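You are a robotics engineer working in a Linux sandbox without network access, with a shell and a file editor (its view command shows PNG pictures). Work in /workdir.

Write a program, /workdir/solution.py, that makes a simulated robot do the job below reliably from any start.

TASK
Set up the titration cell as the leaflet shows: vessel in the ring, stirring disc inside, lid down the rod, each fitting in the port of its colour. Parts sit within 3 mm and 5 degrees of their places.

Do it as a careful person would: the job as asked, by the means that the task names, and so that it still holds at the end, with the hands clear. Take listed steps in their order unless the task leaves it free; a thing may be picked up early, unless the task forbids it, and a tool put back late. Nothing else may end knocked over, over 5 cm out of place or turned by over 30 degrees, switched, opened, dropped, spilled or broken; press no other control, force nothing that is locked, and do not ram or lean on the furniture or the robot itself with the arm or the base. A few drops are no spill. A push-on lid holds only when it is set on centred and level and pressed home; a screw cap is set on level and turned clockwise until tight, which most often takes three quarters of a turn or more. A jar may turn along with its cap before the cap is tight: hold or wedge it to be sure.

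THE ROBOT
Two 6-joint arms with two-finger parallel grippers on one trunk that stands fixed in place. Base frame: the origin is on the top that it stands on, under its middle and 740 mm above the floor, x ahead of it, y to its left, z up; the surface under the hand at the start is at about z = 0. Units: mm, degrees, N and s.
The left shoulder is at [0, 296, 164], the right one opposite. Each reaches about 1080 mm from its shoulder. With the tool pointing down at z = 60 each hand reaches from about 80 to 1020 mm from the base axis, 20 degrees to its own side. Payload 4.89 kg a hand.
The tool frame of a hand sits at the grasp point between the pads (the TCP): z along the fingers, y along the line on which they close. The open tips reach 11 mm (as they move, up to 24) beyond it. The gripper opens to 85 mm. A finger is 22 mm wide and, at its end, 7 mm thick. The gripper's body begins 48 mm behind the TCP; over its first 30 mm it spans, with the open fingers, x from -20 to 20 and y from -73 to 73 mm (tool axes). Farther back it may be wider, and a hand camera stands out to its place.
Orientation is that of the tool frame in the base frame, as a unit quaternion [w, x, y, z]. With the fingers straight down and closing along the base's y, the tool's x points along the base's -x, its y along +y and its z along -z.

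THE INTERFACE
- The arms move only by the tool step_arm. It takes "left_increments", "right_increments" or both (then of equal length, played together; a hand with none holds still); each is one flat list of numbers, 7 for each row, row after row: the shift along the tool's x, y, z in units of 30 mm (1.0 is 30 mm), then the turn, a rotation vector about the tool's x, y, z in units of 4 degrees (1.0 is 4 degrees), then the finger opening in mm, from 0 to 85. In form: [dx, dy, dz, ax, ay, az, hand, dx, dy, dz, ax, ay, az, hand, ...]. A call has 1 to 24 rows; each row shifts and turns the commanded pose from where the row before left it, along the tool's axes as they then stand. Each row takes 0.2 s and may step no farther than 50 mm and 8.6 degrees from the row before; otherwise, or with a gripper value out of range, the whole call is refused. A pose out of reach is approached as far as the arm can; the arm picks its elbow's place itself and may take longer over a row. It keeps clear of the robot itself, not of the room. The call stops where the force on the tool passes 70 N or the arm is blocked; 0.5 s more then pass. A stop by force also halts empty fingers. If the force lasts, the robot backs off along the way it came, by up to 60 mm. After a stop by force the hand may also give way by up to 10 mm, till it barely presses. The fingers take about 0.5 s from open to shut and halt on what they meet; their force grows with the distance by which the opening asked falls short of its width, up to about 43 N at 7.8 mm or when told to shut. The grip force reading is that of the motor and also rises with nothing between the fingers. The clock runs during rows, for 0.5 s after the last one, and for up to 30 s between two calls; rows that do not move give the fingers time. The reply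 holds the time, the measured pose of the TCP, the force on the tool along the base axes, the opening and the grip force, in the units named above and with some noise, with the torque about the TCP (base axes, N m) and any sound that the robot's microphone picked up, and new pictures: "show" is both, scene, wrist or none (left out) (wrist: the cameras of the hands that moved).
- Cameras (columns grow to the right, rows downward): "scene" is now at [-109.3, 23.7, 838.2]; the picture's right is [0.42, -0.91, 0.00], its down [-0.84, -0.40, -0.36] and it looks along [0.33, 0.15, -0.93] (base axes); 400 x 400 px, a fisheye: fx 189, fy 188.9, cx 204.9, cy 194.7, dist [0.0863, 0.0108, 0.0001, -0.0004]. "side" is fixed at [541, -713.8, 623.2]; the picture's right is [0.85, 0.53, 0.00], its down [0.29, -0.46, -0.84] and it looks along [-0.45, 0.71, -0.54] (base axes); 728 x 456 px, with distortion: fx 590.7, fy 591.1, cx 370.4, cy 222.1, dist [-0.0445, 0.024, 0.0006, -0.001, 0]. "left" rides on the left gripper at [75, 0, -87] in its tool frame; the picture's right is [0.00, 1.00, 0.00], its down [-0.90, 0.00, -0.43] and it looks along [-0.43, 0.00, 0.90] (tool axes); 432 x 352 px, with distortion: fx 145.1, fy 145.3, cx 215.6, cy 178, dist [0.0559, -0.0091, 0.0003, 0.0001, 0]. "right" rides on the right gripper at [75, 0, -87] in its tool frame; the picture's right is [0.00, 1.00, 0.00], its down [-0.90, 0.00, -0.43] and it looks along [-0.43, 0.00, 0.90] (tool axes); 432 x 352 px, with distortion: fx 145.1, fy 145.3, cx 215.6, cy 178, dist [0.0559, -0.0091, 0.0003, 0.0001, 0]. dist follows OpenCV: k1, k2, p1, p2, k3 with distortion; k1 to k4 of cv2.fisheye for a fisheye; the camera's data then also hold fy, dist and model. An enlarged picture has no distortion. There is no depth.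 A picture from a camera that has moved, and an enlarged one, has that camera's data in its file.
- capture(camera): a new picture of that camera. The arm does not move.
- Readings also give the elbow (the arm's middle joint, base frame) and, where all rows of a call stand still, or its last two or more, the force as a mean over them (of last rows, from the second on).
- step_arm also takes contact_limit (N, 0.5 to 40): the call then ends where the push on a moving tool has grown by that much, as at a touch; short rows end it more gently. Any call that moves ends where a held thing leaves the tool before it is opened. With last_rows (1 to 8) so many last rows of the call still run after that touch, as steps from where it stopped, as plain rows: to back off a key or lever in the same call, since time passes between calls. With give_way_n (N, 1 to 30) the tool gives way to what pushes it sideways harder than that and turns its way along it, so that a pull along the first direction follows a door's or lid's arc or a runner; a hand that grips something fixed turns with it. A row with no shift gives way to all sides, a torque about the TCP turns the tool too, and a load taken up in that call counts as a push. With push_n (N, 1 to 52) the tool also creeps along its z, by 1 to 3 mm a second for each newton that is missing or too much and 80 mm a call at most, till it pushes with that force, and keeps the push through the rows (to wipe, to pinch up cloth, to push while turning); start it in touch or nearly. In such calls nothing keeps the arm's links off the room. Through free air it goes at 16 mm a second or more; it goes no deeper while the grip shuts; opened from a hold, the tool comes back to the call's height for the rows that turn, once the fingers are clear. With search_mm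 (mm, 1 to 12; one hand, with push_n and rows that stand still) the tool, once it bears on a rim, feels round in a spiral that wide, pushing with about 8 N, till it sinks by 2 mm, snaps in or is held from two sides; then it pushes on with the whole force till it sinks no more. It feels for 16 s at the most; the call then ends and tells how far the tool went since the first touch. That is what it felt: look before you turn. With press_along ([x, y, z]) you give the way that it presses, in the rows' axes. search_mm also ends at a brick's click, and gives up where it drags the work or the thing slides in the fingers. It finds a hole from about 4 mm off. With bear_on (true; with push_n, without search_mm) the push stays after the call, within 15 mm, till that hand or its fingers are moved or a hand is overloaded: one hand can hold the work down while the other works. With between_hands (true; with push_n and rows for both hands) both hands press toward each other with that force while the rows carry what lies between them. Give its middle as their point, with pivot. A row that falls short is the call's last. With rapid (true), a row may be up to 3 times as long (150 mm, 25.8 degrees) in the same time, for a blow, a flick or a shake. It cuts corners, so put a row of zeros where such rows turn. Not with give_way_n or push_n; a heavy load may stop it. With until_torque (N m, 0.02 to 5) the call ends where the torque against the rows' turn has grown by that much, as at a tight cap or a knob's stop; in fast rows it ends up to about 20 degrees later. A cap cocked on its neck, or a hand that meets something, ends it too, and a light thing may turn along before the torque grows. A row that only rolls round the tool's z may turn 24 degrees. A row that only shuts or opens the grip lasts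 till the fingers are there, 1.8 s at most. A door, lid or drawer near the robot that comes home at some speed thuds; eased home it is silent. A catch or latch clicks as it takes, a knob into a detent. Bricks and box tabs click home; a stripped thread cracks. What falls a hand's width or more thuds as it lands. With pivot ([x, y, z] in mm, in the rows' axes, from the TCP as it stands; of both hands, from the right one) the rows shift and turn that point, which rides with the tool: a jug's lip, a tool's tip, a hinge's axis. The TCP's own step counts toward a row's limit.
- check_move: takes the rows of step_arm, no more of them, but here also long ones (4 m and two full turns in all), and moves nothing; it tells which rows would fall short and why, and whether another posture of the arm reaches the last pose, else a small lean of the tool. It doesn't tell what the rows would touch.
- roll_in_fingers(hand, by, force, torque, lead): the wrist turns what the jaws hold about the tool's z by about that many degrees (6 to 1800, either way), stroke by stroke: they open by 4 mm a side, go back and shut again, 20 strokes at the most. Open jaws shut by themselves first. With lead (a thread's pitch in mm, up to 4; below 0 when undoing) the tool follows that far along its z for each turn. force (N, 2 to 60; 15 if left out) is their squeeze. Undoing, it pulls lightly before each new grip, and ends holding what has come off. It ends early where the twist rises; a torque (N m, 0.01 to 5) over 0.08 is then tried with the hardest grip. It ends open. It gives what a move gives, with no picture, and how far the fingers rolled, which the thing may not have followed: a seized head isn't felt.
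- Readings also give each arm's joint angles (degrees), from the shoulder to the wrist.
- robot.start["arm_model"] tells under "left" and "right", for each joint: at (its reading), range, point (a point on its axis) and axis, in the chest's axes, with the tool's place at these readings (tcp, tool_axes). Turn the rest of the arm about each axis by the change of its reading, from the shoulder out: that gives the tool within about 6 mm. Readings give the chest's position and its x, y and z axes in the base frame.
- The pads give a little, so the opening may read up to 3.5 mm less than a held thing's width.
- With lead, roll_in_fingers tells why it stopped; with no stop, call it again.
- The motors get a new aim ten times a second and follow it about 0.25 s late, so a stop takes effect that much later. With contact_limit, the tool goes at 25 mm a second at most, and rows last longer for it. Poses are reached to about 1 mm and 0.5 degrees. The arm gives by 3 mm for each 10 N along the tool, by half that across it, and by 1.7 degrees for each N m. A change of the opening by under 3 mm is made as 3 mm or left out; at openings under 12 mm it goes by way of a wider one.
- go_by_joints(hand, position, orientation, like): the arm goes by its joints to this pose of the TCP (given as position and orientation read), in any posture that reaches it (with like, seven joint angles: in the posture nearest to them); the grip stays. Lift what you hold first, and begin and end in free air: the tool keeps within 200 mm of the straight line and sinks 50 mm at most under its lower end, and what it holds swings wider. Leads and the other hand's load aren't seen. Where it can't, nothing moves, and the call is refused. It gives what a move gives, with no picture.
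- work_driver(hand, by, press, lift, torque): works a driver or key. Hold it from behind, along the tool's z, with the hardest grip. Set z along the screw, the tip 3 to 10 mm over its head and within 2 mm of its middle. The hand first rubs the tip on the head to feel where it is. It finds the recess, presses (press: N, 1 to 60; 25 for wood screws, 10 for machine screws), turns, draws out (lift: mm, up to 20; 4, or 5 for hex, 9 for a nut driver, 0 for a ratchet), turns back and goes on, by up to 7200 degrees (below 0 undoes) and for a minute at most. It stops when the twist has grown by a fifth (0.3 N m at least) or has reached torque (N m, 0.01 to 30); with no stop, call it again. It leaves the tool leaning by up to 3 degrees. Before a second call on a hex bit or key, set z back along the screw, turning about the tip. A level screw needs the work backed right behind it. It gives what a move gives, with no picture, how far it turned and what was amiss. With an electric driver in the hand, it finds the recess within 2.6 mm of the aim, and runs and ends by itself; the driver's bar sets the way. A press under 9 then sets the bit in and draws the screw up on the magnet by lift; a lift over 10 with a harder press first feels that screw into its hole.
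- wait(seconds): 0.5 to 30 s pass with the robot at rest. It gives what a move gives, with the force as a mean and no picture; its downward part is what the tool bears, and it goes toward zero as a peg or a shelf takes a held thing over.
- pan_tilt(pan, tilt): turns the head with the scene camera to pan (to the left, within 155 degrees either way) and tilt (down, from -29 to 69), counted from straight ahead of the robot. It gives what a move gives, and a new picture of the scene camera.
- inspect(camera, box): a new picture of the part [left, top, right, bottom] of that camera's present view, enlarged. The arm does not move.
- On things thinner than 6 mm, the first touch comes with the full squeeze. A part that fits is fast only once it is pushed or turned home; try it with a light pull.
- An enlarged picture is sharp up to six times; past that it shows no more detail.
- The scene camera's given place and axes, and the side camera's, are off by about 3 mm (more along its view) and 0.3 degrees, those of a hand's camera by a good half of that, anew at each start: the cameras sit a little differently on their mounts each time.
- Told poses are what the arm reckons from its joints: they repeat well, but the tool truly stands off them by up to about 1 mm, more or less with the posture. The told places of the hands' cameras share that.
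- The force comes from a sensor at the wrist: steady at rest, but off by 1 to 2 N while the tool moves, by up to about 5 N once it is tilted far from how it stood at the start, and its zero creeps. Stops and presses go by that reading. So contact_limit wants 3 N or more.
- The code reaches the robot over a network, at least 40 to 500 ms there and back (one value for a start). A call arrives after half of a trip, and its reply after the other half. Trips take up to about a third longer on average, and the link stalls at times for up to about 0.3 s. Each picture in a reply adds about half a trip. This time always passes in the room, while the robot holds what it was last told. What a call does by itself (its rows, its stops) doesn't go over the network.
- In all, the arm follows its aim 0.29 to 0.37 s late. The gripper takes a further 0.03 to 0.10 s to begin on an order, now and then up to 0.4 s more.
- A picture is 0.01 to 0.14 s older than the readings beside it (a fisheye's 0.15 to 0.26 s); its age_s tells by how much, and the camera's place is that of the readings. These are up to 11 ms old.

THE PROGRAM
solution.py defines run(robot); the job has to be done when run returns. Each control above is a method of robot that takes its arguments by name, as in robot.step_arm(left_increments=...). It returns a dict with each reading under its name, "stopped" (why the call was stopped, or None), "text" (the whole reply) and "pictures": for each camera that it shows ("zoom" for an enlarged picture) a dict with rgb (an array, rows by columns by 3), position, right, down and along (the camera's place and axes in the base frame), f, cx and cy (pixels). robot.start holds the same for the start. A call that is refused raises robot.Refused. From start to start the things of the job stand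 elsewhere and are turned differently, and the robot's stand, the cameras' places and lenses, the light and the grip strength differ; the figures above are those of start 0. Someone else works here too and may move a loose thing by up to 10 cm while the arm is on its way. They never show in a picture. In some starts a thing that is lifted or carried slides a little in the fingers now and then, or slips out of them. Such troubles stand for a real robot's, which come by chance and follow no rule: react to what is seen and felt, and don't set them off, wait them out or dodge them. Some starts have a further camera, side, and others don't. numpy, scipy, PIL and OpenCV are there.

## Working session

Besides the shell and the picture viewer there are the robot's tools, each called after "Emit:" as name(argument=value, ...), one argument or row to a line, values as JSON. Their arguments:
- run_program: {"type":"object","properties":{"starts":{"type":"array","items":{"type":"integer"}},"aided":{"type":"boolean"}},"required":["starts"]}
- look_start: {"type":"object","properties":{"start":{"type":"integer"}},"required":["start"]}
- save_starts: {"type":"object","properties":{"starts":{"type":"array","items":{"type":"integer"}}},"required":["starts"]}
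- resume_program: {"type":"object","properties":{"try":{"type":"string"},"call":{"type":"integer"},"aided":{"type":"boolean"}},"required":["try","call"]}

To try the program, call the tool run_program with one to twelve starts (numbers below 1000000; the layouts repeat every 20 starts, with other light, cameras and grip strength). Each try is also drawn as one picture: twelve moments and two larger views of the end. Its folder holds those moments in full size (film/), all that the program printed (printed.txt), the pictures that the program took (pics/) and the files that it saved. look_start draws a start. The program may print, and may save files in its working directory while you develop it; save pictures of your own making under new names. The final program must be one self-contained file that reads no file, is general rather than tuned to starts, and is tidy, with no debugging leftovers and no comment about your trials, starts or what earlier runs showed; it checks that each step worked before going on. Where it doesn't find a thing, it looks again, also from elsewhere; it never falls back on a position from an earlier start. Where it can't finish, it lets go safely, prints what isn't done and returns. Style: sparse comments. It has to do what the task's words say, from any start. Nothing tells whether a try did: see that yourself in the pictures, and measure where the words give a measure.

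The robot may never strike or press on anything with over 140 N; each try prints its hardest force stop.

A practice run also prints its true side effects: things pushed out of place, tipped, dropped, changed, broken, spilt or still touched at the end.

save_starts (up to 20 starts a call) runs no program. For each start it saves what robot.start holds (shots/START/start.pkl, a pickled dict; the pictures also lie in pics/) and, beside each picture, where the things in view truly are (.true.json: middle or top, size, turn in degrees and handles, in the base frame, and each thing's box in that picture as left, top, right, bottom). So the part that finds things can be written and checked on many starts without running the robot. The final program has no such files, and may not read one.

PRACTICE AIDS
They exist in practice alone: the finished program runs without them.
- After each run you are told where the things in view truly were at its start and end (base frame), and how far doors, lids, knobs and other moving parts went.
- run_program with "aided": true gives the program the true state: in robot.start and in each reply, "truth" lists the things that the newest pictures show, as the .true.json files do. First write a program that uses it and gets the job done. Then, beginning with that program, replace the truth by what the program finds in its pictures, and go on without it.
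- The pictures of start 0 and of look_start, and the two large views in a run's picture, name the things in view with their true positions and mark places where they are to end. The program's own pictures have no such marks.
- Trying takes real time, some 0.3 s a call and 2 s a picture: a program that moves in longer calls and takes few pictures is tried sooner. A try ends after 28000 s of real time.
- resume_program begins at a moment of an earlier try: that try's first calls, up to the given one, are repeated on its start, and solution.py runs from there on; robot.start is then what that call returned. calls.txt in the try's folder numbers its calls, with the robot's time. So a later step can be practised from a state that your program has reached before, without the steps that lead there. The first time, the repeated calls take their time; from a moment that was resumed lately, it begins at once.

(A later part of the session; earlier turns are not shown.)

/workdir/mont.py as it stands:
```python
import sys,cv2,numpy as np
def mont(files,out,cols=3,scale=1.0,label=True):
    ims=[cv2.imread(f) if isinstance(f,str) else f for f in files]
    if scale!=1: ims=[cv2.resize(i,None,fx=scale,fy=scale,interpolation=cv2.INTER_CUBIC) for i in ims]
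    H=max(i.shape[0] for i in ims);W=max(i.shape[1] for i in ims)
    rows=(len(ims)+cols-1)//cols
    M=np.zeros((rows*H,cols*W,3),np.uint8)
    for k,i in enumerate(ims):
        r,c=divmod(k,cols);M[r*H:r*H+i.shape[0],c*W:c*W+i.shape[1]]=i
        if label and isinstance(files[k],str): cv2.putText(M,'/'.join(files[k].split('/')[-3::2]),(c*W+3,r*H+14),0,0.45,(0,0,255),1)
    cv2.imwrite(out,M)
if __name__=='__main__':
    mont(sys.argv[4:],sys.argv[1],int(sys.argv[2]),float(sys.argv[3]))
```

```bash
cd /workdir && cat src/c_vision.py dev/data.py
```

```text
# ------------------------------------------------------------------ vision

HUES = {'red': (4, 16), 'yellow': (42, 14), 'green': (128, 30), 'teal': (187, 16),
        'blue': (221, 12)}


class View:
    """An undistorted picture, with the camera that took it and the hand in front of it."""

    def __init__(self, picture, white, correction, tool, opening):
        axes = np.array([picture[k] for k in ('right', 'down', 'along')], float)
        self.told = pose(picture['position'], Rotation.from_matrix(axes.T).as_rotvec(degrees=True))
        self.camera = self.told @ correction
        self.f = picture['f']
        self.centre = np.array([picture['cx'], picture['cy']])
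        self.rgb = cv2.GaussianBlur(picture['rgb'].astype(np.float32), (0, 0), 0.8)
        self.white = white
        self.tool, self.opening = tool, opening
        self.maps = {}

    def project(self, points):
        c = apply(inv(self.camera), points)
        return c[..., :2] / np.maximum(c[..., 2:], 1.0) * self.f + self.centre

    def inside(self, uv, margin=3):
        rows, columns = self.rgb.shape[:2]
        return ((uv > margin) & (uv < (columns - 1 - margin, rows - 1 - margin))).all(-1)

    def normals(self, points, tangents):
        t = unit(self.project(points + 0.05 * tangents) - self.project(points))
        return np.stack([t[..., 1], -t[..., 0]], -1)

    def scale(self, point):
        return self.f / max(apply(inv(self.camera), point)[2], 1.0)

    def sample(self, name, uv, blur=0):
        blur = int(round(blur))
        if (name, blur) not in self.maps:
            image = self.maps.get((name, 0))
            if image is None:
                image = self.maps[name, 0] = self.make_map(name).astype(np.float32)
            if blur:
                self.maps[name, blur] = cv2.GaussianBlur(image, (0, 0), blur)
        return cv2.remap(self.maps[name, blur], uv.astype(np.float32), None, cv2.INTER_LINEAR)

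    def make_map(self, name):
        if name == 'rgb':
            return self.rgb
        if name == 'edge':
            gx, gy = (cv2.Sobel(self.rgb, -1, i, 1 - i, scale=0.125) for i in (1, 0))
            xx, yy, xy = (gx * gx).sum(2), (gy * gy).sum(2), (gx * gy).sum(2)
            floor = 6 * np.median(xx + yy) + 3
            return np.dstack([xx - yy, 2 * xy]) / (xx + yy + floor)[..., None]
        rgb = self.rgb / self.white
        if name == 'light':
            return rgb.min(2) / np.percentile(rgb.max(2), 90)
        r, g, b = rgb.transpose(2, 0, 1)
        level = rgb.max(2) + 30
        if name == 'glass':
            return np.clip(((g - 0.45 * r - 0.55 * b) / level - 0.008) / 0.025, 0, 1)
        u, v = r - (g + b) / 2, (g - b) * 0.866
        chroma = np.hypot(u, v) / level
        hue, width = HUES[name]
        off = np.abs(wrap(np.degrees(np.arctan2(v, u)) - hue))
        return np.clip(2 * (1 - off / width) + 0.5, 0, 1) * np.clip((chroma - 0.04) / 0.11, 0, 1)

    def past_hand(self, points):
        """Which points the hand does not hide."""
        back = inv(self.tool)
        start = apply(back, self.camera[:3, 3])
        way = apply(back, points) - start
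        low, high = hand_boxes(self.opening)[:-1].transpose(1, 0, 2)
        a, b = ((side - start) / (way[:, None] + 1e-9) for side in (low, high))
        enter, leave = np.minimum(a, b).max(2), np.maximum(a, b).min(2)
        return ~((enter < leave) & (leave > 0) & (enter < 0.99)).any(1)

    def outline(self, shape, T):
        """The points and tangents of the shape's edges that this view should show."""
        points, tangents = shape.outline(apply(inv(T), self.camera[:3, 3]))
        points, tangents = apply(T, points), tangents @ T[:3, :3].T
        keep = self.past_hand(points)
        return points[keep], tangents[keep]

    def edge_support(self, uv, normals, blur):
        e = self.sample('edge', uv, blur)
        nx, ny = normals[..., 0], normals[..., 1]
        return e[..., 0] * (nx * nx - ny * ny) + e[..., 1] * 2 * nx * ny

    def nearest_edges(self, uv, normals, reach):
        """Distance along each normal to the best edge, and how far to trust it."""
        t = np.arange(-2 * reach - 1, 2 * reach + 1.1, 0.5)
        profile = self.sample('rgb', uv[:, None] + t[:, None] * normals[:, None])
        slope = norm(profile[:, 2:] - profile[:, :-2], axis=2)
        a, b, c = slope[:, :-2], slope[:, 1:-1], slope[:, 2:]
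        merit = np.sqrt(b) * ((b >= a) & (b >= c)) * np.exp(-0.5 * (t[2:-2] / reach) ** 2)
        k, i = np.arange(len(uv)), merit.argmax(1)
        a, b, c = a[k, i], b[k, i], c[k, i]
        offset = t[i + 2] + np.clip(0.25 * (a - c) / np.minimum(a - 2 * b + c, -1e-6), -0.5, 0.5)
        trust = self.edge_support((uv + offset[:, None] * normals)[None], normals, 0)[0]
        return offset, np.clip(trust, 0, 1) ** 2 * (merit[k, i] > 0) * self.inside(uv, 2 * reach + 2)


def match(shape, T, views, turns=None, shifts=None, blur=0.0):
    """How well outline and paint agree with the views, for T moved in each of the given ways."""
    if turns is None:
        turns, shifts = np.eye(3)[None], np.zeros((1, 3))
    edge, count, paint = 0.0, 1e-6, 0.0
    for view in views:
        pixels = blur * view.scale(T[:3, 3])
        points, tangents = view.outline(shape, T)
        if len(points):
            moved = points @ turns.transpose(0, 2, 1) + shifts[:, None]
            normals = view.normals(points, tangents)
            edge = edge + view.edge_support(view.project(moved), normals, pixels).sum(1)
            count += len(points)
        for colour, spots, weight in shape.paint:
            moved = apply(T, spots) @ turns.transpose(0, 2, 1) + shifts[:, None]
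            paint = paint + weight * view.sample(colour, view.project(moved), pixels / 2).mean(1)
    zero = np.zeros(len(shifts))
    return zero + edge / max(count, 0.25 * len(shape.edges) * len(views)), zero + paint / len(views)


def motions(frame, deltas):
    """Shifts and turns (rows of six) along and about the axes of a frame, as rigid motions."""
    axes, pivot = frame[:3, :3], frame[:3, 3]
    turns = Rotation.from_rotvec(deltas[:, 3:] @ axes.T, degrees=True).as_matrix()
    return turns, pivot + deltas[:, :3] @ axes.T - turns @ pivot


def moved_by(T, frame, delta):
    return frame @ pose(delta[:3], delta[3:]) @ inv(frame) @ T


def search(shape, T, views, frame, spread, count=400, rounds=7):
    """Cross-entropy search for the best match around T."""
    random = np.random.default_rng(0)
    spread = np.array(spread, float)
    total, root = np.zeros(6), np.diag(spread)
    for _ in range(rounds):
        steps = random.standard_normal((count, 6)) @ root
        steps[0] = 0
        sigma = steps.std(0)
        blur = np.clip(0.3 * sigma[:3].max(), 0.2, 2.0)
        edge, paint = match(shape, T, views, *motions(frame, steps), blur=blur)
        far = (((total + steps) / (spread + 1e-6)) ** 2).sum(1)
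        best = steps[np.argsort(-(edge * (1 + blur) + 0.5 * paint - 0.002 * far))[:count // 25]]
        step = (best.mean(0) + best[0]) / 2
        T, total = moved_by(T, frame, step), total + step
        root = np.linalg.qr(np.vstack([(best - step) / np.sqrt(len(best)), 0.3 * root]), mode='r')
    return T


def refine(shape, T, views, frame, spread, start=None, mount=None):
    """Least-squares fit of the outline to the edges; with mount, of the camera's seat too."""
    prior = np.r_[np.array(spread, float), np.zeros(6) if mount is None else mount] + 1e-4
    total = np.zeros(12)
    if start is not None:
        gone = inv(frame) @ T @ inv(start) @ frame
        total[:6] = np.r_[gone[:3, 3], Rotation.from_matrix(gone[:3, :3]).as_rotvec(degrees=True)]
    wide = [] if mount is None else [9, 9, 7, 7, 5, 5, 4]
    for reach in wide + [3, 3, 2, 2, 1.5, 1.5, 1.2, 1.2]:
        H, g = np.diag(prior ** -2), -total / prior ** 2
        for view in views:
            points, tangents = view.outline(shape, T)
            if not len(points):
                continue
            uv, normals = view.project(points), view.normals(points, tangents)
            offset, weight = view.nearest_edges(uv, normals, reach)
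            weight = weight / (1 + (2 * offset / reach) ** 2)
            c = apply(inv(view.camera), points)
            pull = np.c_[normals, -(normals * c[:, :2]).sum(1) / c[:, 2]] * view.f / c[:, 2:]
            along = pull @ view.camera[:3, :3].T @ frame[:3, :3]
            arm = apply(inv(frame), points)
            J = np.c_[along, np.radians(np.cross(arm, along)), -pull, -np.radians(np.cross(c, pull))]
            H += J.T @ (J * weight[:, None])
            g += J.T @ (offset * weight)
        step = np.linalg.solve(H, g)
        T, total = moved_by(T, frame, step[:6]), total + step
        if mount is not None:
            for view in views:
                view.camera = view.camera @ pose(step[6:9], step[9:])
    return T


def fit(shape, T, views, spread, frame=None):
    """The best pose near T and its grade. The spread is in the frame's axes."""
    if frame is None:
        frame = pose(apply(T, shape.middle))
    found = search(shape, T, views, frame, spread)
    found = refine(shape, found, views, frame, spread, start=T)
    return found, grade(shape, found, views)


def grade(shape, T, views):
    edge, paint = match(shape, T, views)
    return float(edge[0] * np.clip(paint[0] / 0.7, 0, 1))


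def candidates(shape, rests, views, allowed, keep=6):
    """The best matches anywhere on the table, for a thing in one of its resting poses."""
    steps = np.arange(-24, 24, 3.0)
    shifts = np.array([(x, y, 0) for x in steps for y in steps])
    turns = np.tile(np.eye(3), (len(shifts), 1, 1))
    tiles = np.array([(x, y, 0) for x in range(60, 680, 48) for y in range(-640, 660, 48)], float)
    found = []
    for rest in rests:
        colour, spots, _ = shape.paint[0]
        key = apply(rest, spots[0]) + tiles[:, None] + shifts
        pixels = [view.project(key) for view in views]
        shown = np.array([view.inside(uv) for view, uv in zip(views, pixels)]).mean(2) > 0.3
        for i in np.flatnonzero(shown.sum(0) >= min(2, len(views))):
            seen = [(view, uv[i:i + 1]) for view, uv, ok in zip(views, pixels, shown[:, i]) if ok]
            if np.mean([v.sample(colour, uv, 1) for v, uv in seen], 0).max() < 0.45:
                continue
            T = pose(tiles[i]) @ rest
            edge, paint = match(shape, T, [view for view, _ in seen], turns, shifts, blur=1.5)
            value = (np.maximum(edge, 0) + 0.1) * paint * allowed(apply(T, shape.middle) + shifts)
            found.append((value.max(), pose(shifts[value.argmax()]) @ T))
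    chosen = []
    for value, T in sorted(found, key=lambda f: -f[0]):
        near = sum(norm(apply(T, shape.middle) - apply(U, shape.middle)) < 25 for U in chosen)
        if value > 0 and near < 2 and len(chosen) < keep:
            chosen.append(T)
    return chosen


def best_fit(shape, guesses, views, spread):
    fits = [fit(shape, T, views, spread) for T in guesses]
    return max(fits, key=lambda f: f[1], default=(None, 0.0))


import sys,pickle,glob; sys.path.insert(0,'.')
from mont import mont
import numpy as np, cv2
np.set_printoptions(precision=2, suppress=True, linewidth=170)
def load(s):
    return pickle.load(open(sorted(glob.glob(f'runs/01[34]_start{s}/out.pkl'))[-1],'rb'))
def source(*names):
    return ''.join(open(f).read() for f in sorted(glob.glob('src/*.py')) if f[4] in names)
exec(source('a','b','c'))
FIT=dict(zip(('red','yellow','blue','green'),FITTINGS))
def quat_pose(pR):
    T=np.eye(4); T[:3,3]=pR[0]; T[:3,:3]=pR[1]; return T
def white_of(pic):
    m=np.median(pic['rgb'].reshape(-1,3),0); return (m/m.mean()).astype(np.float32)
def mkview(o,key,corr=None,opening=85):
    pic,h,pR=o[key][:3]
    w=white_of(o['S_stand' if h=='left' else 'S_rack'][0]) if 'S_stand' in o else np.ones(3,np.float32)
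    v=View(pic,w,np.eye(4) if corr is None else corr,quat_pose(pR),opening); v.raw=pic['rgb']; return v
def overlay(v,items,s=2,crop=None,text=None):
    im=cv2.resize(v.raw[...,::-1],None,fx=s,fy=s,interpolation=cv2.INTER_CUBIC); U=[]
    for shape,T in items:
        P,_=v.outline(shape,T)
        for u in (v.project(P)+.5)*s-.5: cv2.circle(im,(int(round(u[0])),int(round(u[1]))),1,(255,0,255),-1); U.append(u)
    if crop and len(U):
        U=np.array(U); c=(U.min(0)+U.max(0))/2; im=cv2.getRectSubPix(im,(crop,crop),tuple(c))
    if text: cv2.putText(im,text,(4,16),0,.5,(0,0,255),1)
    return im
def truth_pose(t,name):
    x=t[name]; c=np.array(x['centre'],float); T=pose(c,(0,0,x['yaw']))
    off={'titration stand':(0,-14,-80),'titration vessel':(0,0,-40),'stirring disc':(0,0,-5),'cell lid':(0,-21.5,5.5),'septum plug':(0,0,-2),'dosing tip':(0,0,13),'platinum electrode':(0,0,5.5),'drying tube':(0,0,-28)}[name]
    return T@pose(off)
NAMES=dict(red='septum plug',yellow='dosing tip',blue='platinum electrode',green='drying tube')
def vec(T): return np.r_[T[:3,3],Rotation.from_matrix(T[:3,:3]).as_rotvec(degrees=True)]
```

```bash
cd /workdir && cat dev/lib1.py dev/e9.py; cat mont.py
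```

```text
import numpy as np, cv2, pickle
from scipy.spatial.transform import Rotation as Rot
np.set_printoptions(precision=2, suppress=True, linewidth=160)
def down(yaw):
    return Rot.from_euler('z', yaw, degrees=True).as_matrix() @ np.diag([-1., 1, -1])
def wrap(a): return (a+180)%360-180
T={}
OUT={}
class Arm:
    def __init__(s,robot,side):
        s.r=robot; s.side=side; s.m=1 if side=='left' else -1
        s.read(robot.start); s.ap,s.aR=s.p,s.R; s.o=85
    def read(s,r):
        s.last=r
        s.p=np.array(r[s.side+'_position'],float); w,x,y,z=r[s.side+'_orientation']; s.R=Rot.from_quat([x,y,z,w]).as_matrix()
        s.op=r[s.side+'_opening']; s.F=np.array(r[s.side+'_wrist_force']); s.J=r[s.side+'_joint angles']; s.g=r[s.side+'_gripper_force']; s.tq=np.array(r[s.side+'_ft_torque'])
        t=r.get('truth')
        if t:
            if isinstance(t,dict): t=t['things']
            for x in t: T[x['name']]=x
    def j1(s,p):
        d=p[:2]-[60,420*s.m]
        return -s.m*np.degrees(np.arctan2(d[1],d[0]))-np.degrees(np.arcsin(min(1,133/np.hypot(*d))))
    def go(s,p=None,R=None,o=None,v=45,hold=0,**kw):
        p=s.ap if p is None else np.array(p,float); R=s.aR if R is None else R
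        if o is not None: s.o=o
        z0,z1=s.aR[:,2],R[:,2]; ax=np.cross(z0,z1); n=np.linalg.norm(ax)
        swing=ax/n*np.arctan2(n,z0@z1) if n>1e-9 else ax*0
        M=(Rot.from_rotvec(swing).as_matrix()@s.aR).T@R; tw=np.degrees(np.arctan2(M[1,0],M[0,0]))
        j6=s.J[-1]+s.j1(p)-s.j1(s.ap)-s.m*tw
        if abs(j6)>180: tw+=s.m*360*np.sign(j6)
        n=int(max(1,np.ceil(np.linalg.norm(p-s.ap)/v),np.ceil(np.hypot(tw,np.degrees(np.linalg.norm(swing)))/8.3)))
        rows=[];Rc=s.aR
        for i in range(1,n+1):
            Rn=Rot.from_rotvec(swing*i/n).as_matrix()@s.aR@Rot.from_euler('z',tw*i/n,degrees=True).as_matrix()
            rows.append(list(Rc.T@(p-s.ap)/n/30)+list(Rot.from_matrix(Rc.T@Rn).as_rotvec(degrees=True)/4)+[s.o]); Rc=Rn
        rows+=[[0]*6+[s.o]]*hold
        for k in range(0,len(rows),24):
            r=s.r.step_arm(**{s.side+'_increments':[float(x) for row in rows[k:k+24] for x in row]},**kw); s.read(r)
            if r['stopped']: break
        if r['stopped'] or 'push_n' in kw or 'give_way_n' in kw or np.linalg.norm(s.p-p)>2.5:
            print('   note:',r['stopped'],s.p-p, '|', r['text'].split('\n')[0][:200])
            s.ap,s.aR=s.p,s.R
        else: s.ap,s.aR=p,R
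        return r
    def say(s,t): print(t,'p',s.p,'err',s.p-s.ap,'F',s.F,'tq',s.tq,'op',s.op,'g',s.g,'J6',s.J[-1])
    def shot(s,name,P,rad):
        c=s.p+s.R@[75,0,-87]; A=(s.R@np.array([[0,1,0],[-.903,0,-.43],[-.43,0,.903]]).T).T
        q=A@(np.array(P)-c); u=q[:2]/q[2]*145+[216,177]; r=rad/q[2]*145
        box=[max(0,int(u[0]-r)),max(0,int(u[1]-r)),min(432,int(u[0]+r)),min(352,int(u[1]+r))]
        z=s.r.inspect(camera=s.side,box=box); OUT[name]=(z['pictures']['zoom'],s.side,(s.p,s.R),dict(T))
    def tell(s,*names):
        r=s.r.capture(camera=s.side); t=r['truth']; t=t['things'] if isinstance(t,dict) else t
        for x in t:
            T[x['name']]=x
            if x['name'] in names: print('      ',x['name'],x['centre'],x['yaw'],x['tilt'])
def pickyaw(a,p,y,step=180):
    return min((y+k*step for k in range(360//step)),key=lambda y:abs(wrap(a.j1(np.array(p))+a.m*y)))
def run(robot):
    try: work(robot)
    finally: pickle.dump(OUT,open('out.pkl','wb'))
import numpy as np, cv2, pickle
from scipy.spatial.transform import Rotation as Rot
np.set_printoptions(precision=2, suppress=True, linewidth=160)
def down(yaw):
    return Rot.from_euler('z', yaw, degrees=True).as_matrix() @ np.diag([-1., 1, -1])
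def wrap(a): return (a+180)%360-180
T={}
OUT={}
class Arm:
    def __init__(s,robot,side):
        s.r=robot; s.side=side; s.m=1 if side=='left' else -1
        s.read(robot.start); s.ap,s.aR=s.p,s.R; s.o=85
    def read(s,r):
        s.last=r
        s.p=np.array(r[s.side+'_position'],float); w,x,y,z=r[s.side+'_orientation']; s.R=Rot.from_quat([x,y,z,w]).as_matrix()
        s.op=r[s.side+'_opening']; s.F=np.array(r[s.side+'_wrist_force']); s.J=r[s.side+'_joint angles']; s.g=r[s.side+'_gripper_force']; s.tq=np.array(r[s.side+'_ft_torque'])
        t=r.get('truth')
        if t:
            if isinstance(t,dict): t=t['things']
            for x in t: T[x['name']]=x
    def j1(s,p):
        d=p[:2]-[60,420*s.m]
        return -s.m*np.degrees(np.arctan2(d[1],d[0]))-np.degrees(np.arcsin(min(1,133/np.hypot(*d))))
    def go(s,p=None,R=None,o=None,v=45,hold=0,**kw):
        p=s.ap if p is None else np.array(p,float); R=s.aR if R is None else R
        if o is not None: s.o=o
        z0,z1=s.aR[:,2],R[:,2]; ax=np.cross(z0,z1); n=np.linalg.norm(ax)
        swing=ax/n*np.arctan2(n,z0@z1) if n>1e-9 else ax*0
        M=(Rot.from_rotvec(swing).as_matrix()@s.aR).T@R; tw=np.degrees(np.arctan2(M[1,0],M[0,0]))
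        j6=s.J[-1]+s.j1(p)-s.j1(s.ap)-s.m*tw
        if abs(j6)>180: tw+=s.m*360*np.sign(j6)
        n=int(max(1,np.ceil(np.linalg.norm(p-s.ap)/v),np.ceil(np.hypot(tw,np.degrees(np.linalg.norm(swing)))/8.3)))
        rows=[];Rc=s.aR
        for i in range(1,n+1):
            Rn=Rot.from_rotvec(swing*i/n).as_matrix()@s.aR@Rot.from_euler('z',tw*i/n,degrees=True).as_matrix()
            rows.append(list(Rc.T@(p-s.ap)/n/30)+list(Rot.from_matrix(Rc.T@Rn).as_rotvec(degrees=True)/4)+[s.o]); Rc=Rn
        rows+=[[0]*6+[s.o]]*hold
        for k in range(0,len(rows),24):
            r=s.r.step_arm(**{s.side+'_increments':[float(x) for row in rows[k:k+24] for x in row]},**kw); s.read(r)
            if r['stopped']: break
        if r['stopped'] or 'push_n' in kw or 'give_way_n' in kw or np.linalg.norm(s.p-p)>2.5:
            print('   note:',r['stopped'],s.p-p, '|', r['text'].split('\n')[0][:200])
            s.ap,s.aR=s.p,s.R
        else: s.ap,s.aR=p,R
        return r
    def say(s,t): print(t,'p',s.p,'err',s.p-s.ap,'F',s.F,'tq',s.tq,'op',s.op,'g',s.g,'J6',s.J[-1])
    def shot(s,name,P,rad):
        c=s.p+s.R@[75,0,-87]; A=(s.R@np.array([[0,1,0],[-.903,0,-.43],[-.43,0,.903]]).T).T
        q=A@(np.array(P)-c); u=q[:2]/q[2]*145+[216,177]; r=rad/q[2]*145
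        box=[max(0,int(u[0]-r)),max(0,int(u[1]-r)),min(432,int(u[0]+r)),min(352,int(u[1]+r))]
        z=s.r.inspect(camera=s.side,box=box); OUT[name]=(z['pictures']['zoom'],s.side,(s.p,s.R),dict(T))
    def tell(s,*names):
        r=s.r.capture(camera=s.side); t=r['truth']; t=t['things'] if isinstance(t,dict) else t
        for x in t:
            T[x['name']]=x
            if x['name'] in names: print('      ',x['name'],x['centre'],x['yaw'],x['tilt'])
def pickyaw(a,p,y,step=180):
    return min((y+k*step for k in range(360//step)),key=lambda y:abs(wrap(a.j1(np.array(p))+a.m*y)))
def run(robot):
    try: work(robot)
    finally: pickle.dump(OUT,open('out.pkl','wb'))
def work(robot):
    L,Rt=Arm(robot,'left'),Arm(robot,'right')
    c=lambda n:np.array(T[n]['centre'],float)
    for a in (L,Rt): a.go([a.p[0],a.p[1],330])
    Rt.go([330,-330,330],down(0)); L.go([330,270,330],down(0)); L.tell(); Rt.tell()
    L.go([330,0,330]);L.tell()
    sy=T['titration stand']['yaw']; u=np.array([-np.sin(np.radians(sy)),np.cos(np.radians(sy)),0]); ring=c('titration stand')-15*u; ring[2]=0
    Z=np.array([0,0,1.])
    yv=pickyaw(L,ring,sy+90)
    v=c('titration vessel'); v[2]=0
    L.go(v+Z*200,down(0)); L.go(v+Z*74,v=30); L.go(o=0,hold=3); L.say('vessel')
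    L.go(v+Z*260); L.shot('vessel_in',L.p-Z*25,70); L.go(ring+Z*260,down(yv)); L.go(ring+Z*145,hold=2); L.say('hover'); L.shot('vessel_hover',ring+Z*80,80)
    L.go(ring+Z*108,v=4,contact_limit=5); L.say('down')
    L.go(hold=3,push_n=8,search_mm=3); L.say('search'); print(L.last['text'][:600])
    L.go(o=85,hold=3); L.go(ring+Z*230); L.tell('titration vessel','titration stand'); L.shot('vessel_done',ring+Z*85,80)
    d=c('stirring disc'); d[2]=0
    L.go(d+Z*230,down(0),o=40); L.go(d+Z*35,v=30); L.go(o=0,hold=3); L.say('disc'); L.go(d+Z*230); L.go(ring+Z*230,down(yv)); L.go(ring+Z*170); L.shot('disc_hover',ring+Z*120,70); L.go(ring+Z*124,v=10); L.go(o=25.5,hold=3); L.say('rel')
    L.go(ring+Z*200,v=15); L.tell('stirring disc','titration vessel'); L.shot('disc_done',ring+Z*85,80)
    ly=T['cell lid']['yaw']; ul=np.array([-np.sin(np.radians(ly)),np.cos(np.radians(ly)),0]); l=c('cell lid')-21.5*ul; l[2]=0
    yl=ly+(yv-sy)
    L.go(l+Z*230,down(yl),o=85); L.go(l+Z*31,v=30); L.go(o=0,hold=3); L.say('lid'); L.go(l+Z*240); L.shot('lid_in',L.p-Z*5,100); L.go(ring+Z*240,down(yv)); L.go(ring+Z*185,hold=2); L.say('hover');L.shot('lid_hover',ring+Z*150,100)
    for z in (175,170,165,160,155,150,146,143,140):
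        r=L.go(ring+Z*z,v=3,contact_limit=4,hold=2); L.say('down')
        if r['stopped']: break
    L.tell('cell lid','titration stand'); L.shot('lid_down',ring+Z*140,100)
    L.go(hold=3,push_n=8); L.say('push'); print(L.last['text'][:600]); L.tell('cell lid','titration stand')
    L.go(o=85,hold=3); L.go(ring+Z*260); L.tell('cell lid','titration vessel','titration stand'); L.shot('lid_done',ring+Z*130,90)
    L.go([330,330,330],down(0))
    ly=T['cell lid']['yaw']; ul=np.array([-np.sin(np.radians(ly)),np.cos(np.radians(ly)),0]); xl=np.cross(ul,Z)
    a=Rt
    for name,(sx,sy_),tip,shank in (('septum plug',(-1,-1),3,14),('dosing tip',(1,-1),10,58),('platinum electrode',(-1,1),23,61),('drying tube',(1,1),46,16)):
        f=c(name); f[2]=0; port=ring+12.5*(sx*xl+sy_*ul)
        a.go(f+Z*260,down(pickyaw(a,f,T[name]['yaw'])),o=35); a.go(f+Z*(74+tip+24),v=30); a.go(o=0,hold=3); a.say(name)
        a.go(f+Z*(74+tip+24+shank+10),v=15); a.go(f+Z*320); a.go(port+Z*320,down(pickyaw(a,port,ly)))
        z0=138+tip+24
        a.go(port+Z*(z0+shank+8),hold=2); a.say('hover'); a.shot(name+'_hover',port+Z*(138+shank/2+15),60)
        r=a.go(port+Z*(z0-3),v=4,contact_limit=4); a.say('down'); print('   left',a.p[2]-z0)
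        a.go(hold=3,push_n=10,search_mm=3); a.say('search'); print(a.last['text'][:600]); print('   left',a.p[2]-z0); a.tell(name)
        a.go(hold=5,push_n=25); a.say('push'); print('   left',a.p[2]-z0); a.tell(name)
        a.go(o=26,hold=3); a.go(port+Z*290); a.tell(name,'cell lid','titration stand'); a.shot(name+'_done',ring+Z*160,70)
import sys,cv2,numpy as np
def mont(files,out,cols=3,scale=1.0,label=True):
    ims=[cv2.imread(f) if isinstance(f,str) else f for f in files]
    if scale!=1: ims=[cv2.resize(i,None,fx=scale,fy=scale,interpolation=cv2.INTER_CUBIC) for i in ims]
    H=max(i.shape[0] for i in ims);W=max(i.shape[1] for i in ims)
    rows=(len(ims)+cols-1)//cols
    M=np.zeros((rows*H,cols*W,3),np.uint8)
    for k,i in enumerate(ims):
        r,c=divmod(k,cols);M[r*H:r*H+i.shape[0],c*W:c*W+i.shape[1]]=i
        if label and isinstance(files[k],str): cv2.putText(M,'/'.join(files[k].split('/')[-3::2]),(c*W+3,r*H+14),0,0.45,(0,0,255),1)
    cv2.imwrite(out,M)
if __name__=='__main__':
    mont(sys.argv[4:],sys.argv[1],int(sys.argv[2]),float(sys.argv[3]))
```

```bash
cd /workdir && cat dev/t1.py dev/t2.py dev/t5.py dev/t6.py; echo; cat dev/e8.py; cat solution.py | tail -20; ls runs; cat shots/0/*/*.true.json 2>/dev/null | head -50; ls shots/0 shots/0/*
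```

```text
import sys; sys.path.insert(0,'dev')
from data import *
import time
ims=[];CAL={}
for s in range(20,40):
    o=load(s); t0=time.time()
    V=[mkview(o,('stand',i)) for i in range(4)]
    T0=truth_pose(o['truth'],'titration stand')
    T=refine(STAND,T0,V,pose(T0[:3,3]),(5,5,.01,0,0,3),mount=(3,3,3,.3,.3,.3))
    corr=inv(V[0].told)@V[0].camera; CAL[s]=corr
    print(s,vec(corr),vec(inv(T0)@T),np.array([match(STAND,T,[v])[0][0] for v in V]),round(time.time()-t0,2))
    if s in (24,32): ims+=[overlay(v,[(STAND,T)],2,600) for v in V]
pickle.dump(CAL,open('dev/cal.pkl','wb'))
mont(ims,'v/a.png',4)
import sys; sys.path.insert(0,'dev')
from data import *
import time
CAL=pickle.load(open('dev/cal.pkl','rb'))
rng=np.random.default_rng(1)
what=sys.argv[1]
shape,name,n,spread={'lid':(LID,'cell lid',2,(3,3,4,9,9,5)),'vessel':(VESSEL,'titration vessel',3,(4,4,4,8,8,0)),'disc':(DISC,'stirring disc',2,(3,3,3,15,15,0))}[what]
ims=[];FIT={}
for s in range(20,40):
    o=load(s); t0=time.time()
    V=[mkview(o,(what,i),CAL[s]) for i in range(n)]
    T0=truth_pose(o['truth'],name)
    T,g=fit(shape,pose(rng.normal(0,2,3))@T0,V,spread)
    FIT[s]=T
    print(s,apply(T,shape.middle)-apply(T0,shape.middle),'z',round(T[2,3],2),'tilt',round(tilt_of(T),1),o['truth'][name]['tilt'],'yaw',round(wrap(heading_of(T)-heading_of(T0)),1),np.array(match(shape,T,V)).ravel(),round(g,2),round(time.time()-t0,2))
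    ims+=[overlay(V[0],[(shape,T)],1.3,400,str(s))]
pickle.dump(FIT,open(f'dev/fit_{what}.pkl','wb'))
mont(ims,f'v/{what}.png',5)
import sys; sys.path.insert(0,'dev')
src=open('dev/t4.py').read(); exec(src[:src.index('for what in')])
ims=[]
for what,s in eval(sys.argv[1]):
    shape,name,key,rests,spread=jobs[what]; o=load(s)
    V=[mkview(o,key,CAL[s] if key!='S_rack' else None)]
    C=candidates(shape,rests,V,lambda P:1.0); T,g=best_fit(shape,C,V,spread); T0=truth_pose(o['truth'],name)
    print(what,s,g,np.array(match(shape,T,V)).ravel(),np.array(match(shape,T0,V)).ravel())
    ims.append(overlay(V[0],[(shape,T)],1.4,None,f'{what} {s}'))
o=load(23); v=mkview(o,'S_tray'); 
for s in (23,28,33):
    v=mkview(load(s),'S_tray'); rgb=v.rgb/v.white; t=(rgb[...,1]-(rgb[...,0]*.45+rgb[...,2]*.55))/(rgb.max(2)+30)
    ims.append(cv2.resize(np.dstack([np.clip(128+t*2500,0,255).astype(np.uint8)]*3),None,fx=1.4,fy=1.4))
mont(ims,'v/a.png',3)
import sys; sys.path.insert(0,'dev')
from data import *
from t3 import rzmap
# in-rack fits with a jointly fitted mount, then (r,z) maps
items={c:[] for c in FIT}
for s in range(20,40):
    o=load(s); V=[mkview(o,k) for k in (('rack',0),('rack',1),('red',0),('yellow',0))]
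    P={c:truth_pose(o['truth'],NAMES[c]) for c in FIT}
    T0=P['red']; sh=[FIT[c].shape.shifted(apply(inv(T0),P[c][:3,3])) for c in FIT]
    rack=Shape(sum((x.walls for x in sh),[]),sum((x.rings for x in sh),[]),sum((x.paint for x in sh),[]),(0,0,20),[(0,0,150,-70,0)])
    T=search(rack,T0,V,pose(T0[:3,3]),(2,2,2,0,0,1)); T[2,3]=74
    T=refine(rack,T,V,pose(T0[:3,3]),(3,3,.01,0,0,1),mount=(2,2,3,.1,.1,.1))
    line=''
    for c in FIT:
        Tc,g=fit(FIT[c].socketed,T@inv(T0)@P[c],V[:2],(1,1,1,2,2,0)); line+=f' {c} z{Tc[2,3]:.1f} t{tilt_of(Tc):.1f} g{g:.2f}'
        Tc,g=fit(FIT[c].socketed,T@inv(T0)@P[c],V[:2],(1,1,0,0,0,0))
        items[c]+=[(v,Tc) for v in V if v.inside(v.project(Tc[:3,3]),60)]
    print(s,line)
A=np.arange
mont([rzmap(items['red'],0,0,A(2,10,.1),A(10,23,.1),0),rzmap(items['yellow'],0,0,A(1,9,.1),A(23,36,.1),0),rzmap(items['blue'],0,0,A(1,9,.1),A(40,53,.1),0),rzmap(items['green'],0,0,A(3,11,.1),A(64,77,.1),0),rzmap(items['green'],0,0,A(3,11,.1),A(52,65,.1),0),rzmap(items['green'],0,0,A(3,11,.1),A(-1,12,.1),0)],'v/a.png',6)

def run(robot):
    b=Bot(robot)
    T=b.truth
    out={}
    rng=np.random.default_rng(int(abs(robot.start['left_position'][1])*10))
    for h in ('left','right'):
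        p,R=b.pose(h); b.go(h,[p[0],p[1],max(p[2],330)]); 
    b.go('right',[330,-300,330],down(0),v=48)
    b.go('left',[330,270,330],down(0),v=48)
    c=lambda n:np.array(T[n]['centre'],float)
    def rec(name,h,P,rad,fresh=False):
        if not fresh:
            q=dict(robot.start['pictures'][h]); p,R=b.pose(h)
            q['position']=p+R@np.array([75,0,-87.]); q['right']=R[:,1]; q['down']=R@np.array([-.903,0,-.43]); q['along']=R@np.array([-.43,0,.903])
            b.pic[h]=q
        z=b.zoom(h,P,rad,fresh); out[name]=(z,h,b.pose(h))
    rec('S_tray','left',[290,270,0],250,True)
    rec('S_rack','right',[290,-300,60],220,True)
    b.go('right',[400,-450,400],v=48)
    b.go('left',[330,0,330],v=48)
    rec('S_stand','left',[290,-20,40],220)
    def views(h,name,P,rad,yaws,z=190,extra=None):
        base=np.array([60,420 if h=='left' else -420])
        xy=P[:2]+rng.normal(0,5,2); d=xy-base; r=np.linalg.norm(d)
        if r<250: xy=base+d/r*250
        for i,y in enumerate(yaws):
            zz=z if np.isscalar(z) else z[i]
            b.go(h,[xy[0],xy[1],zz],down(y),v=48,w=8.5)
            rec((name,i),h,P+rng.normal(0,3,3),rad)
    a=np.radians(T['titration stand']['yaw']); S=c('titration stand')+np.array([np.sin(a),-np.cos(a),0])*15; S[2]=85
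    views('left','stand',S,95,(-135,-45,45,125),(190,240,190,240))
    b.go('left',R=down(40),w=8.5)
    views('left','lid',c('cell lid'),70,(40,-30))
    views('left','vessel',c('titration vessel'),65,(-30,40,110))
    views('left','disc',c('stirring disc'),35,(40,-30))
    b.go('left',[330,270,330],v=48)
    b.go('right',[330,-300,260],v=48)
    views('right','rack',(c('septum plug')+c('drying tube'))/2,95,(-30,30),z=210)
    views('right','red',c('septum plug')+[0,0,10],40,(0,),z=200)
    views('right','yellow',c('dosing tip')+[0,0,30],40,(0,),z=200)
    out['truth']=T
    pickle.dump(out,open('out.pkl','wb'))
            T[x['name']]=x
            if x['name'] in names: print('      ',x['name'],x['centre'],x['yaw'],x['tilt'])
def pickyaw(a,p,y,step=180):
    return min((y+k*step for k in range(360//step)),key=lambda y:abs(wrap(a.j1(np.array(p))+a.m*y)))
def run(robot):
    try: work(robot)
    finally: pickle.dump(OUT,open('out.pkl','wb'))

def work(robot):
    a=Arm(robot,'right'); a.o=0
    Z=np.array([0,0,1.]); port=np.array([369.0,16.7,0])
    a.go(port+Z*181,hold=2); a.say('h')
    for z in range(179,157,-1):
        r=a.go(port+Z*z,hold=3); a.say(str(z)); print('      mean',r.get('right_mean force'), r.get('sound'))
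        if z%3==0: a.tell('septum plug','cell lid')
    a.go(port+Z*164,hold=2); a.say('back'); a.tell('septum plug','cell lid')
    for z in range(165,175,1):
        r=a.go(port+Z*z,hold=3); a.say(str(z)); print('      mean',r.get('right_mean force'), r.get('sound'))
    a.tell('septum plug','cell lid')
    print(r.keys())
002_start1
003_start1
004_start2
005_start4
006_start6
007_start6
008_start6
009_start6
010_start11
011_start11
012_start18
013_start20
013_start21
013_start22
013_start23
013_start24
013_start25
013_start26
013_start27
013_start28
013_start29
014_start30
014_start31
014_start32
014_start33
014_start34
014_start35
014_start36
014_start37
014_start38
014_start39
015_start18
016_start18
{"time_s": 0.0, "things": [{"name": "titration stand", "centre": [287.0, -49.0, 80.0], "size": [100.0, 140.0, 160.0], "yaw": -96.0, "tilt": 0, "foot_top_z": [0.0, 160.0], "box": [123, -2, 196, 28]}, {"name": "titration vessel", "centre": [302.0, 262.0, 48.0], "size": [60.0, 60.0, 80.0], "yaw": -74.0, "tilt": 0, "foot_top_z": [8.0, 88.0], "box": [352, -4, 371, 0]}, {"name": "stirring disc", "centre": [234.0, 328.0, 11.0], "size": [22.0, 22.0, 10.0], "yaw": 167.0, "tilt": 90, "foot_top_z": [-3.0, 24.0]}, {"name": "cell lid", "centre": [272.0, 139.0, 22.0], "size": [70.0, 113.0, 27.0], "yaw": 152.0, "tilt": 0, "foot_top_z": [8.0, 35.0]}, {"name": "septum plug", "centre": [275.0, -266.0, 76.0], "size": [16.0, 16.0, 32.0], "yaw": -76.0, "tilt": 0, "foot_top_z": [60.0, 92.0]}, {"name": "dosing tip", "centre": [254.0, -185.0, 61.0], "size": [14.0, 14.0, 90.0], "yaw": -76.0, "tilt": 0, "foot_top_z": [16.0, 106.0]}, {"name": "platinum electrode", "centre": [285.0, -307.0, 69.0], "size": [15.0, 15.0, 111.0], "yaw": -76.0, "tilt": 0, "foot_top_z": [13.0, 124.0]}, {"name": "drying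 tube", "centre": [264.0, -226.0, 102.0], "size": [17.0, 17.0, 88.0], "yaw": -76.0, "tilt": 0, "foot_top_z": [58.0, 146.0]}, {"name": "titration cell leaflet", "centre": [546.0, 41.0, 133.0], "size": [420.0, 193.0, 265.0], "yaw": -89.0, "tilt": 0, "foot_top_z": [0.0, 265.0], "box": [-9, 82, 441, 258]}, {"name": "lens wipe box", "centre": [590.0, -510.0, 35.0], "size": [110.0, 110.0, 70.0], "yaw": -97.0, "tilt": 0, "foot_top_z": [0.0, 70.0], "box": [-8, 132, 24, 188]}, {"name": "fitting holder", "centre": [265.0, -247.0, 37.0], "size": [190.0, 80.0, 74.0], "yaw": -76.0, "tilt": 0, "foot_top_z": [0.0, 74.0]}, {"name": "cell parts holder", "centre": [246.0, 212.0, 4.0], "size": [200.0, 140.0, 8.0], "yaw": -98.0, "tilt": 0, "foot_top_z": [0.0, 8.0], "box": [362, -4, 385, 1]}]}{"time_s": 0.0, "things": [{"name": "titration stand", "centre": [287.0, -49.0, 80.0], "size": [100.0, 140.0, 160.0], "yaw": -96.0, "tilt": 0, "foot_top_z": [0.0, 160.0], "box": [313, -5, 428, 79]}, {"name": "titration vessel", "centre": [302.0, 262.0, 48.0], "size": [60.0, 60.0, 80.0], "yaw": -74.0, "tilt": 0, "foot_top_z": [8.0, 88.0]}, {"name": "stirring disc", "centre": [234.0, 328.0, 11.0], "size": [22.0, 22.0, 10.0], "yaw": 167.0, "tilt": 90, "foot_top_z": [-3.0, 24.0]}, {"name": "cell lid", "centre": [272.0, 139.0, 22.0], "size": [70.0, 113.0, 27.0], "yaw": 152.0, "tilt": 0, "foot_top_z": [8.0, 35.0], "box": [433, -2, 441, 45]}, {"name": "septum plug", "centre": [275.0, -266.0, 76.0], "size": [16.0, 16.0, 32.0], "yaw": -76.0, "tilt": 0, "foot_top_z": [60.0, 92.0], "box": [249, 0, 261, 16]}, {"name": "dosing tip", "centre": [254.0, -185.0, 61.0], "size": [14.0, 14.0, 90.0], "yaw": -76.0, "tilt": 0, "foot_top_z": [16.0, 106.0]}, {"name": "platinum electrode", "centre": [285.0, -307.0, 69.0], "size":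 [15.0, 15.0, 111.0], "yaw": -76.0, "tilt": 0, "foot_top_z": [13.0, 124.0], "box": [224, 0, 237, 25]}, {"name": "drying tube", "centre": [264.0, -226.0, 102.0], "size": [17.0, 17.0, 88.0], "yaw": -76.0, "tilt": 0, "foot_top_z": [58.0, 146.0], "box": [274, -1, 286, 7]}, {"name": "titration cell leaflet", "centre": [546.0, 41.0, 133.0], "size": [420.0, 193.0, 265.0], "yaw": -89.0, "tilt": 0, "foot_top_z": [0.0, 265.0], "box": [265, 115, 440, 246]}, {"name": "lens wipe box", "centre": [590.0, -510.0, 35.0], "size": [110.0, 110.0, 70.0], "yaw": -97.0, "tilt": 0, "foot_top_z": [0.0, 70.0], "box": [124, 149, 176, 197]}, {"name": "fitting holder", "centre": [265.0, -247.0, 37.0], "size": [190.0, 80.0, 74.0], "yaw": -76.0, "tilt": 0, "foot_top_z": [0.0, 74.0], "box": [207, -2, 321, 62]}, {"name": "cell parts holder", "centre": [246.0, 212.0, 4.0], "size": [200.0, 140.0, 8.0], "yaw": -98.0, "tilt": 0, "foot_top_z": [0.0, 8.0], "box": [420, 14, 441, 47]}]}{"time_s": 0.0, "things": [{"name": "titration stand", "centre": [287.0, -49.0, 80.0], "size": [100.0, 140.0, 160.0], "yaw": -96.0, "tilt": 0, "foot_top_z": [0.0, 160.0], "box": [238, 170, 270, 211]}, {"name": "titration vessel", "centre": [302.0, 262.0, 48.0], "size": [60.0, 60.0, 80.0], "yaw": -74.0, "tilt": 0, "foot_top_z": [8.0, 88.0], "box": [189, 153, 203, 172]}, {"name": "stirring disc", "centre": [234.0, 328.0, 11.0], "size": [22.0, 22.0, 10.0], "yaw": 167.0, "tilt": 90, "foot_top_z": [-3.0, 24.0]}, {"name": "cell lid", "centre": [272.0, 139.0, 22.0], "size": [70.0, 113.0, 27.0], "yaw": 152.0, "tilt": 0, "foot_top_z": [8.0, 35.0], "box": [207, 170, 225, 190]}, {"name": "septum plug", "centre": [275.0, -266.0, 76.0], "size": [16.0, 16.0, 32.0], "yaw": -76.0, "tilt": 0, "foot_top_z": [60.0, 92.0]}, {"name": "dosing tip", "centre":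 [254.0, -185.0, 61.0], "size": [14.0, 14.0, 90.0], "yaw": -76.0, "tilt": 0, "foot_top_z": [16.0, 106.0]}, {"name": "platinum electrode", "centre": [285.0, -307.0, 69.0], "size": [15.0, 15.0, 111.0], "yaw": -76.0, "tilt": 0, "foot_top_z": [13.0, 124.0]}, {"name": "drying tube", "centre": [264.0, -226.0, 102.0], "size": [17.0, 17.0, 88.0], "yaw": -76.0, "tilt": 0, "foot_top_z": [58.0, 146.0], "box": [290, 201, 300, 211]}, {"name": "titration cell leaflet", "centre": [546.0, 41.0, 133.0], "size": [420.0, 193.0, 265.0], "yaw": -89.0, "tilt": 0, "foot_top_z": [0.0, 265.0], "box": [210, 91, 316, 177]}, {"name": "lens wipe box", "centre": [590.0, -510.0, 35.0], "size": [110.0, 110.0, 70.0], "yaw": -97.0, "tilt": 0, "foot_top_z": [0.0, 70.0], "box": [333, 163, 360, 194]}, {"name": "fitting holder", "centre": [265.0, -247.0, 37.0], "size": [190.0, 80.0, 74.0], "yaw": -76.0, "tilt": 0, "foot_top_z": [0.0, 74.0], "box": [269, 202, 313, 227]}, {"name": "cell parts holder", "centre": [246.0, 212.0, 4.0], "size": [200.0, 140.0, 8.0], "yaw": -98.0, "tilt": 0, "foot_top_z": [0.0, 8.0], "box": [176, 161, 226, 202]}]}{"time_s": 0.0, "things": [{"name": "titration stand", "centre": [287.0, -49.0, 80.0], "size": [100.0, 140.0, 160.0], "yaw": -96.0, "tilt": 0, "foot_top_z": [0.0, 160.0], "box": [403, 237, 514, 345]}, {"name": "titration vessel", "centre": [302.0, 262.0, 48.0], "size": [60.0, 60.0, 80.0], "yaw": -74.0, "tilt": 0, "foot_top_z": [8.0, 88.0], "box": [518, 174, 556, 226]}, {"name": "stirring disc", "centre": [234.0, 328.0, 11.0], "size": [22.0, 22.0, 10.0], "yaw": 167.0, "tilt": 90, "foot_top_z": [-3.0, 24.0], "box": [506, 188, 518, 199]}, {"name": "cell lid", "centre": [272.0, 139.0, 22.0], "size": [70.0, 113.0, 27.0], "yaw": 152.0, "tilt": 0, "foot_top_z": [8.0, 35.0], "box":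 [469, 222, 524, 253]}, {"name": "septum plug", "centre": [275.0, -266.0, 76.0], "size": [16.0, 16.0, 32.0], "yaw": -76.0, "tilt": 0, "foot_top_z": [60.0, 92.0], "box": [372, 347, 385, 366]}, {"name": "dosing tip", "centre": [254.0, -185.0, 61.0], "size": [14.0, 14.0, 90.0], "yaw": -76.0, "tilt": 0, "foot_top_z": [16.0, 106.0], "box": [395, 297, 402, 321]}, {"name": "platinum electrode", "centre": [285.0, -307.0, 69.0], "size": [15.0, 15.0, 111.0], "yaw": -76.0, "tilt": 0, "foot_top_z": [13.0, 124.0], "box": [362, 355, 375, 391]}, {"name": "drying tube", "centre": [264.0, -226.0, 102.0], "size": [17.0, 17.0, 88.0], "yaw": -76.0, "tilt": 0, "foot_top_z": [58.0, 146.0], "box": [382, 294, 396, 343]}, {"name": "titration cell leaflet", "centre": [546.0, 41.0, 133.0], "size": [420.0, 193.0, 265.0], "yaw": -89.0, "tilt": 0, "foot_top_z": [0.0, 265.0], "box": [534, 132, 747, 459]}, {"name": "lens wipe box", "centre": [590.0, -510.0, 35.0], "size": [110.0, 110.0, 70.0], "yaw": -97.0, "tilt": 0, "foot_top_z": [0.0, 70.0]}, {"name": "fitting holder", "centre": [265.0, -247.0, 37.0], "size": [190.0, 80.0, 74.0], "yaw": -76.0, "tilt": 0, "foot_top_z": [0.0, 74.0], "box": [327, 306, 425, 454]}, {"name": "cell parts holder", "centre": [246.0, 212.0, 4.0], "size": [200.0, 140.0, 8.0], "yaw": -98.0, "tilt": 0, "foot_top_z": [0.0, 8.0], "box": [436, 191, 553, 263]}]}shots/0/start.pkl

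shots/0:
pics
start.pkl

shots/0/pics:
000_left.json
000_left.png
000_left.true.json
000_right.json
000_right.png
000_right.true.json
000_scene.json
000_scene.png
000_scene.true.json
000_side.json
000_side.png
000_side.true.json
```

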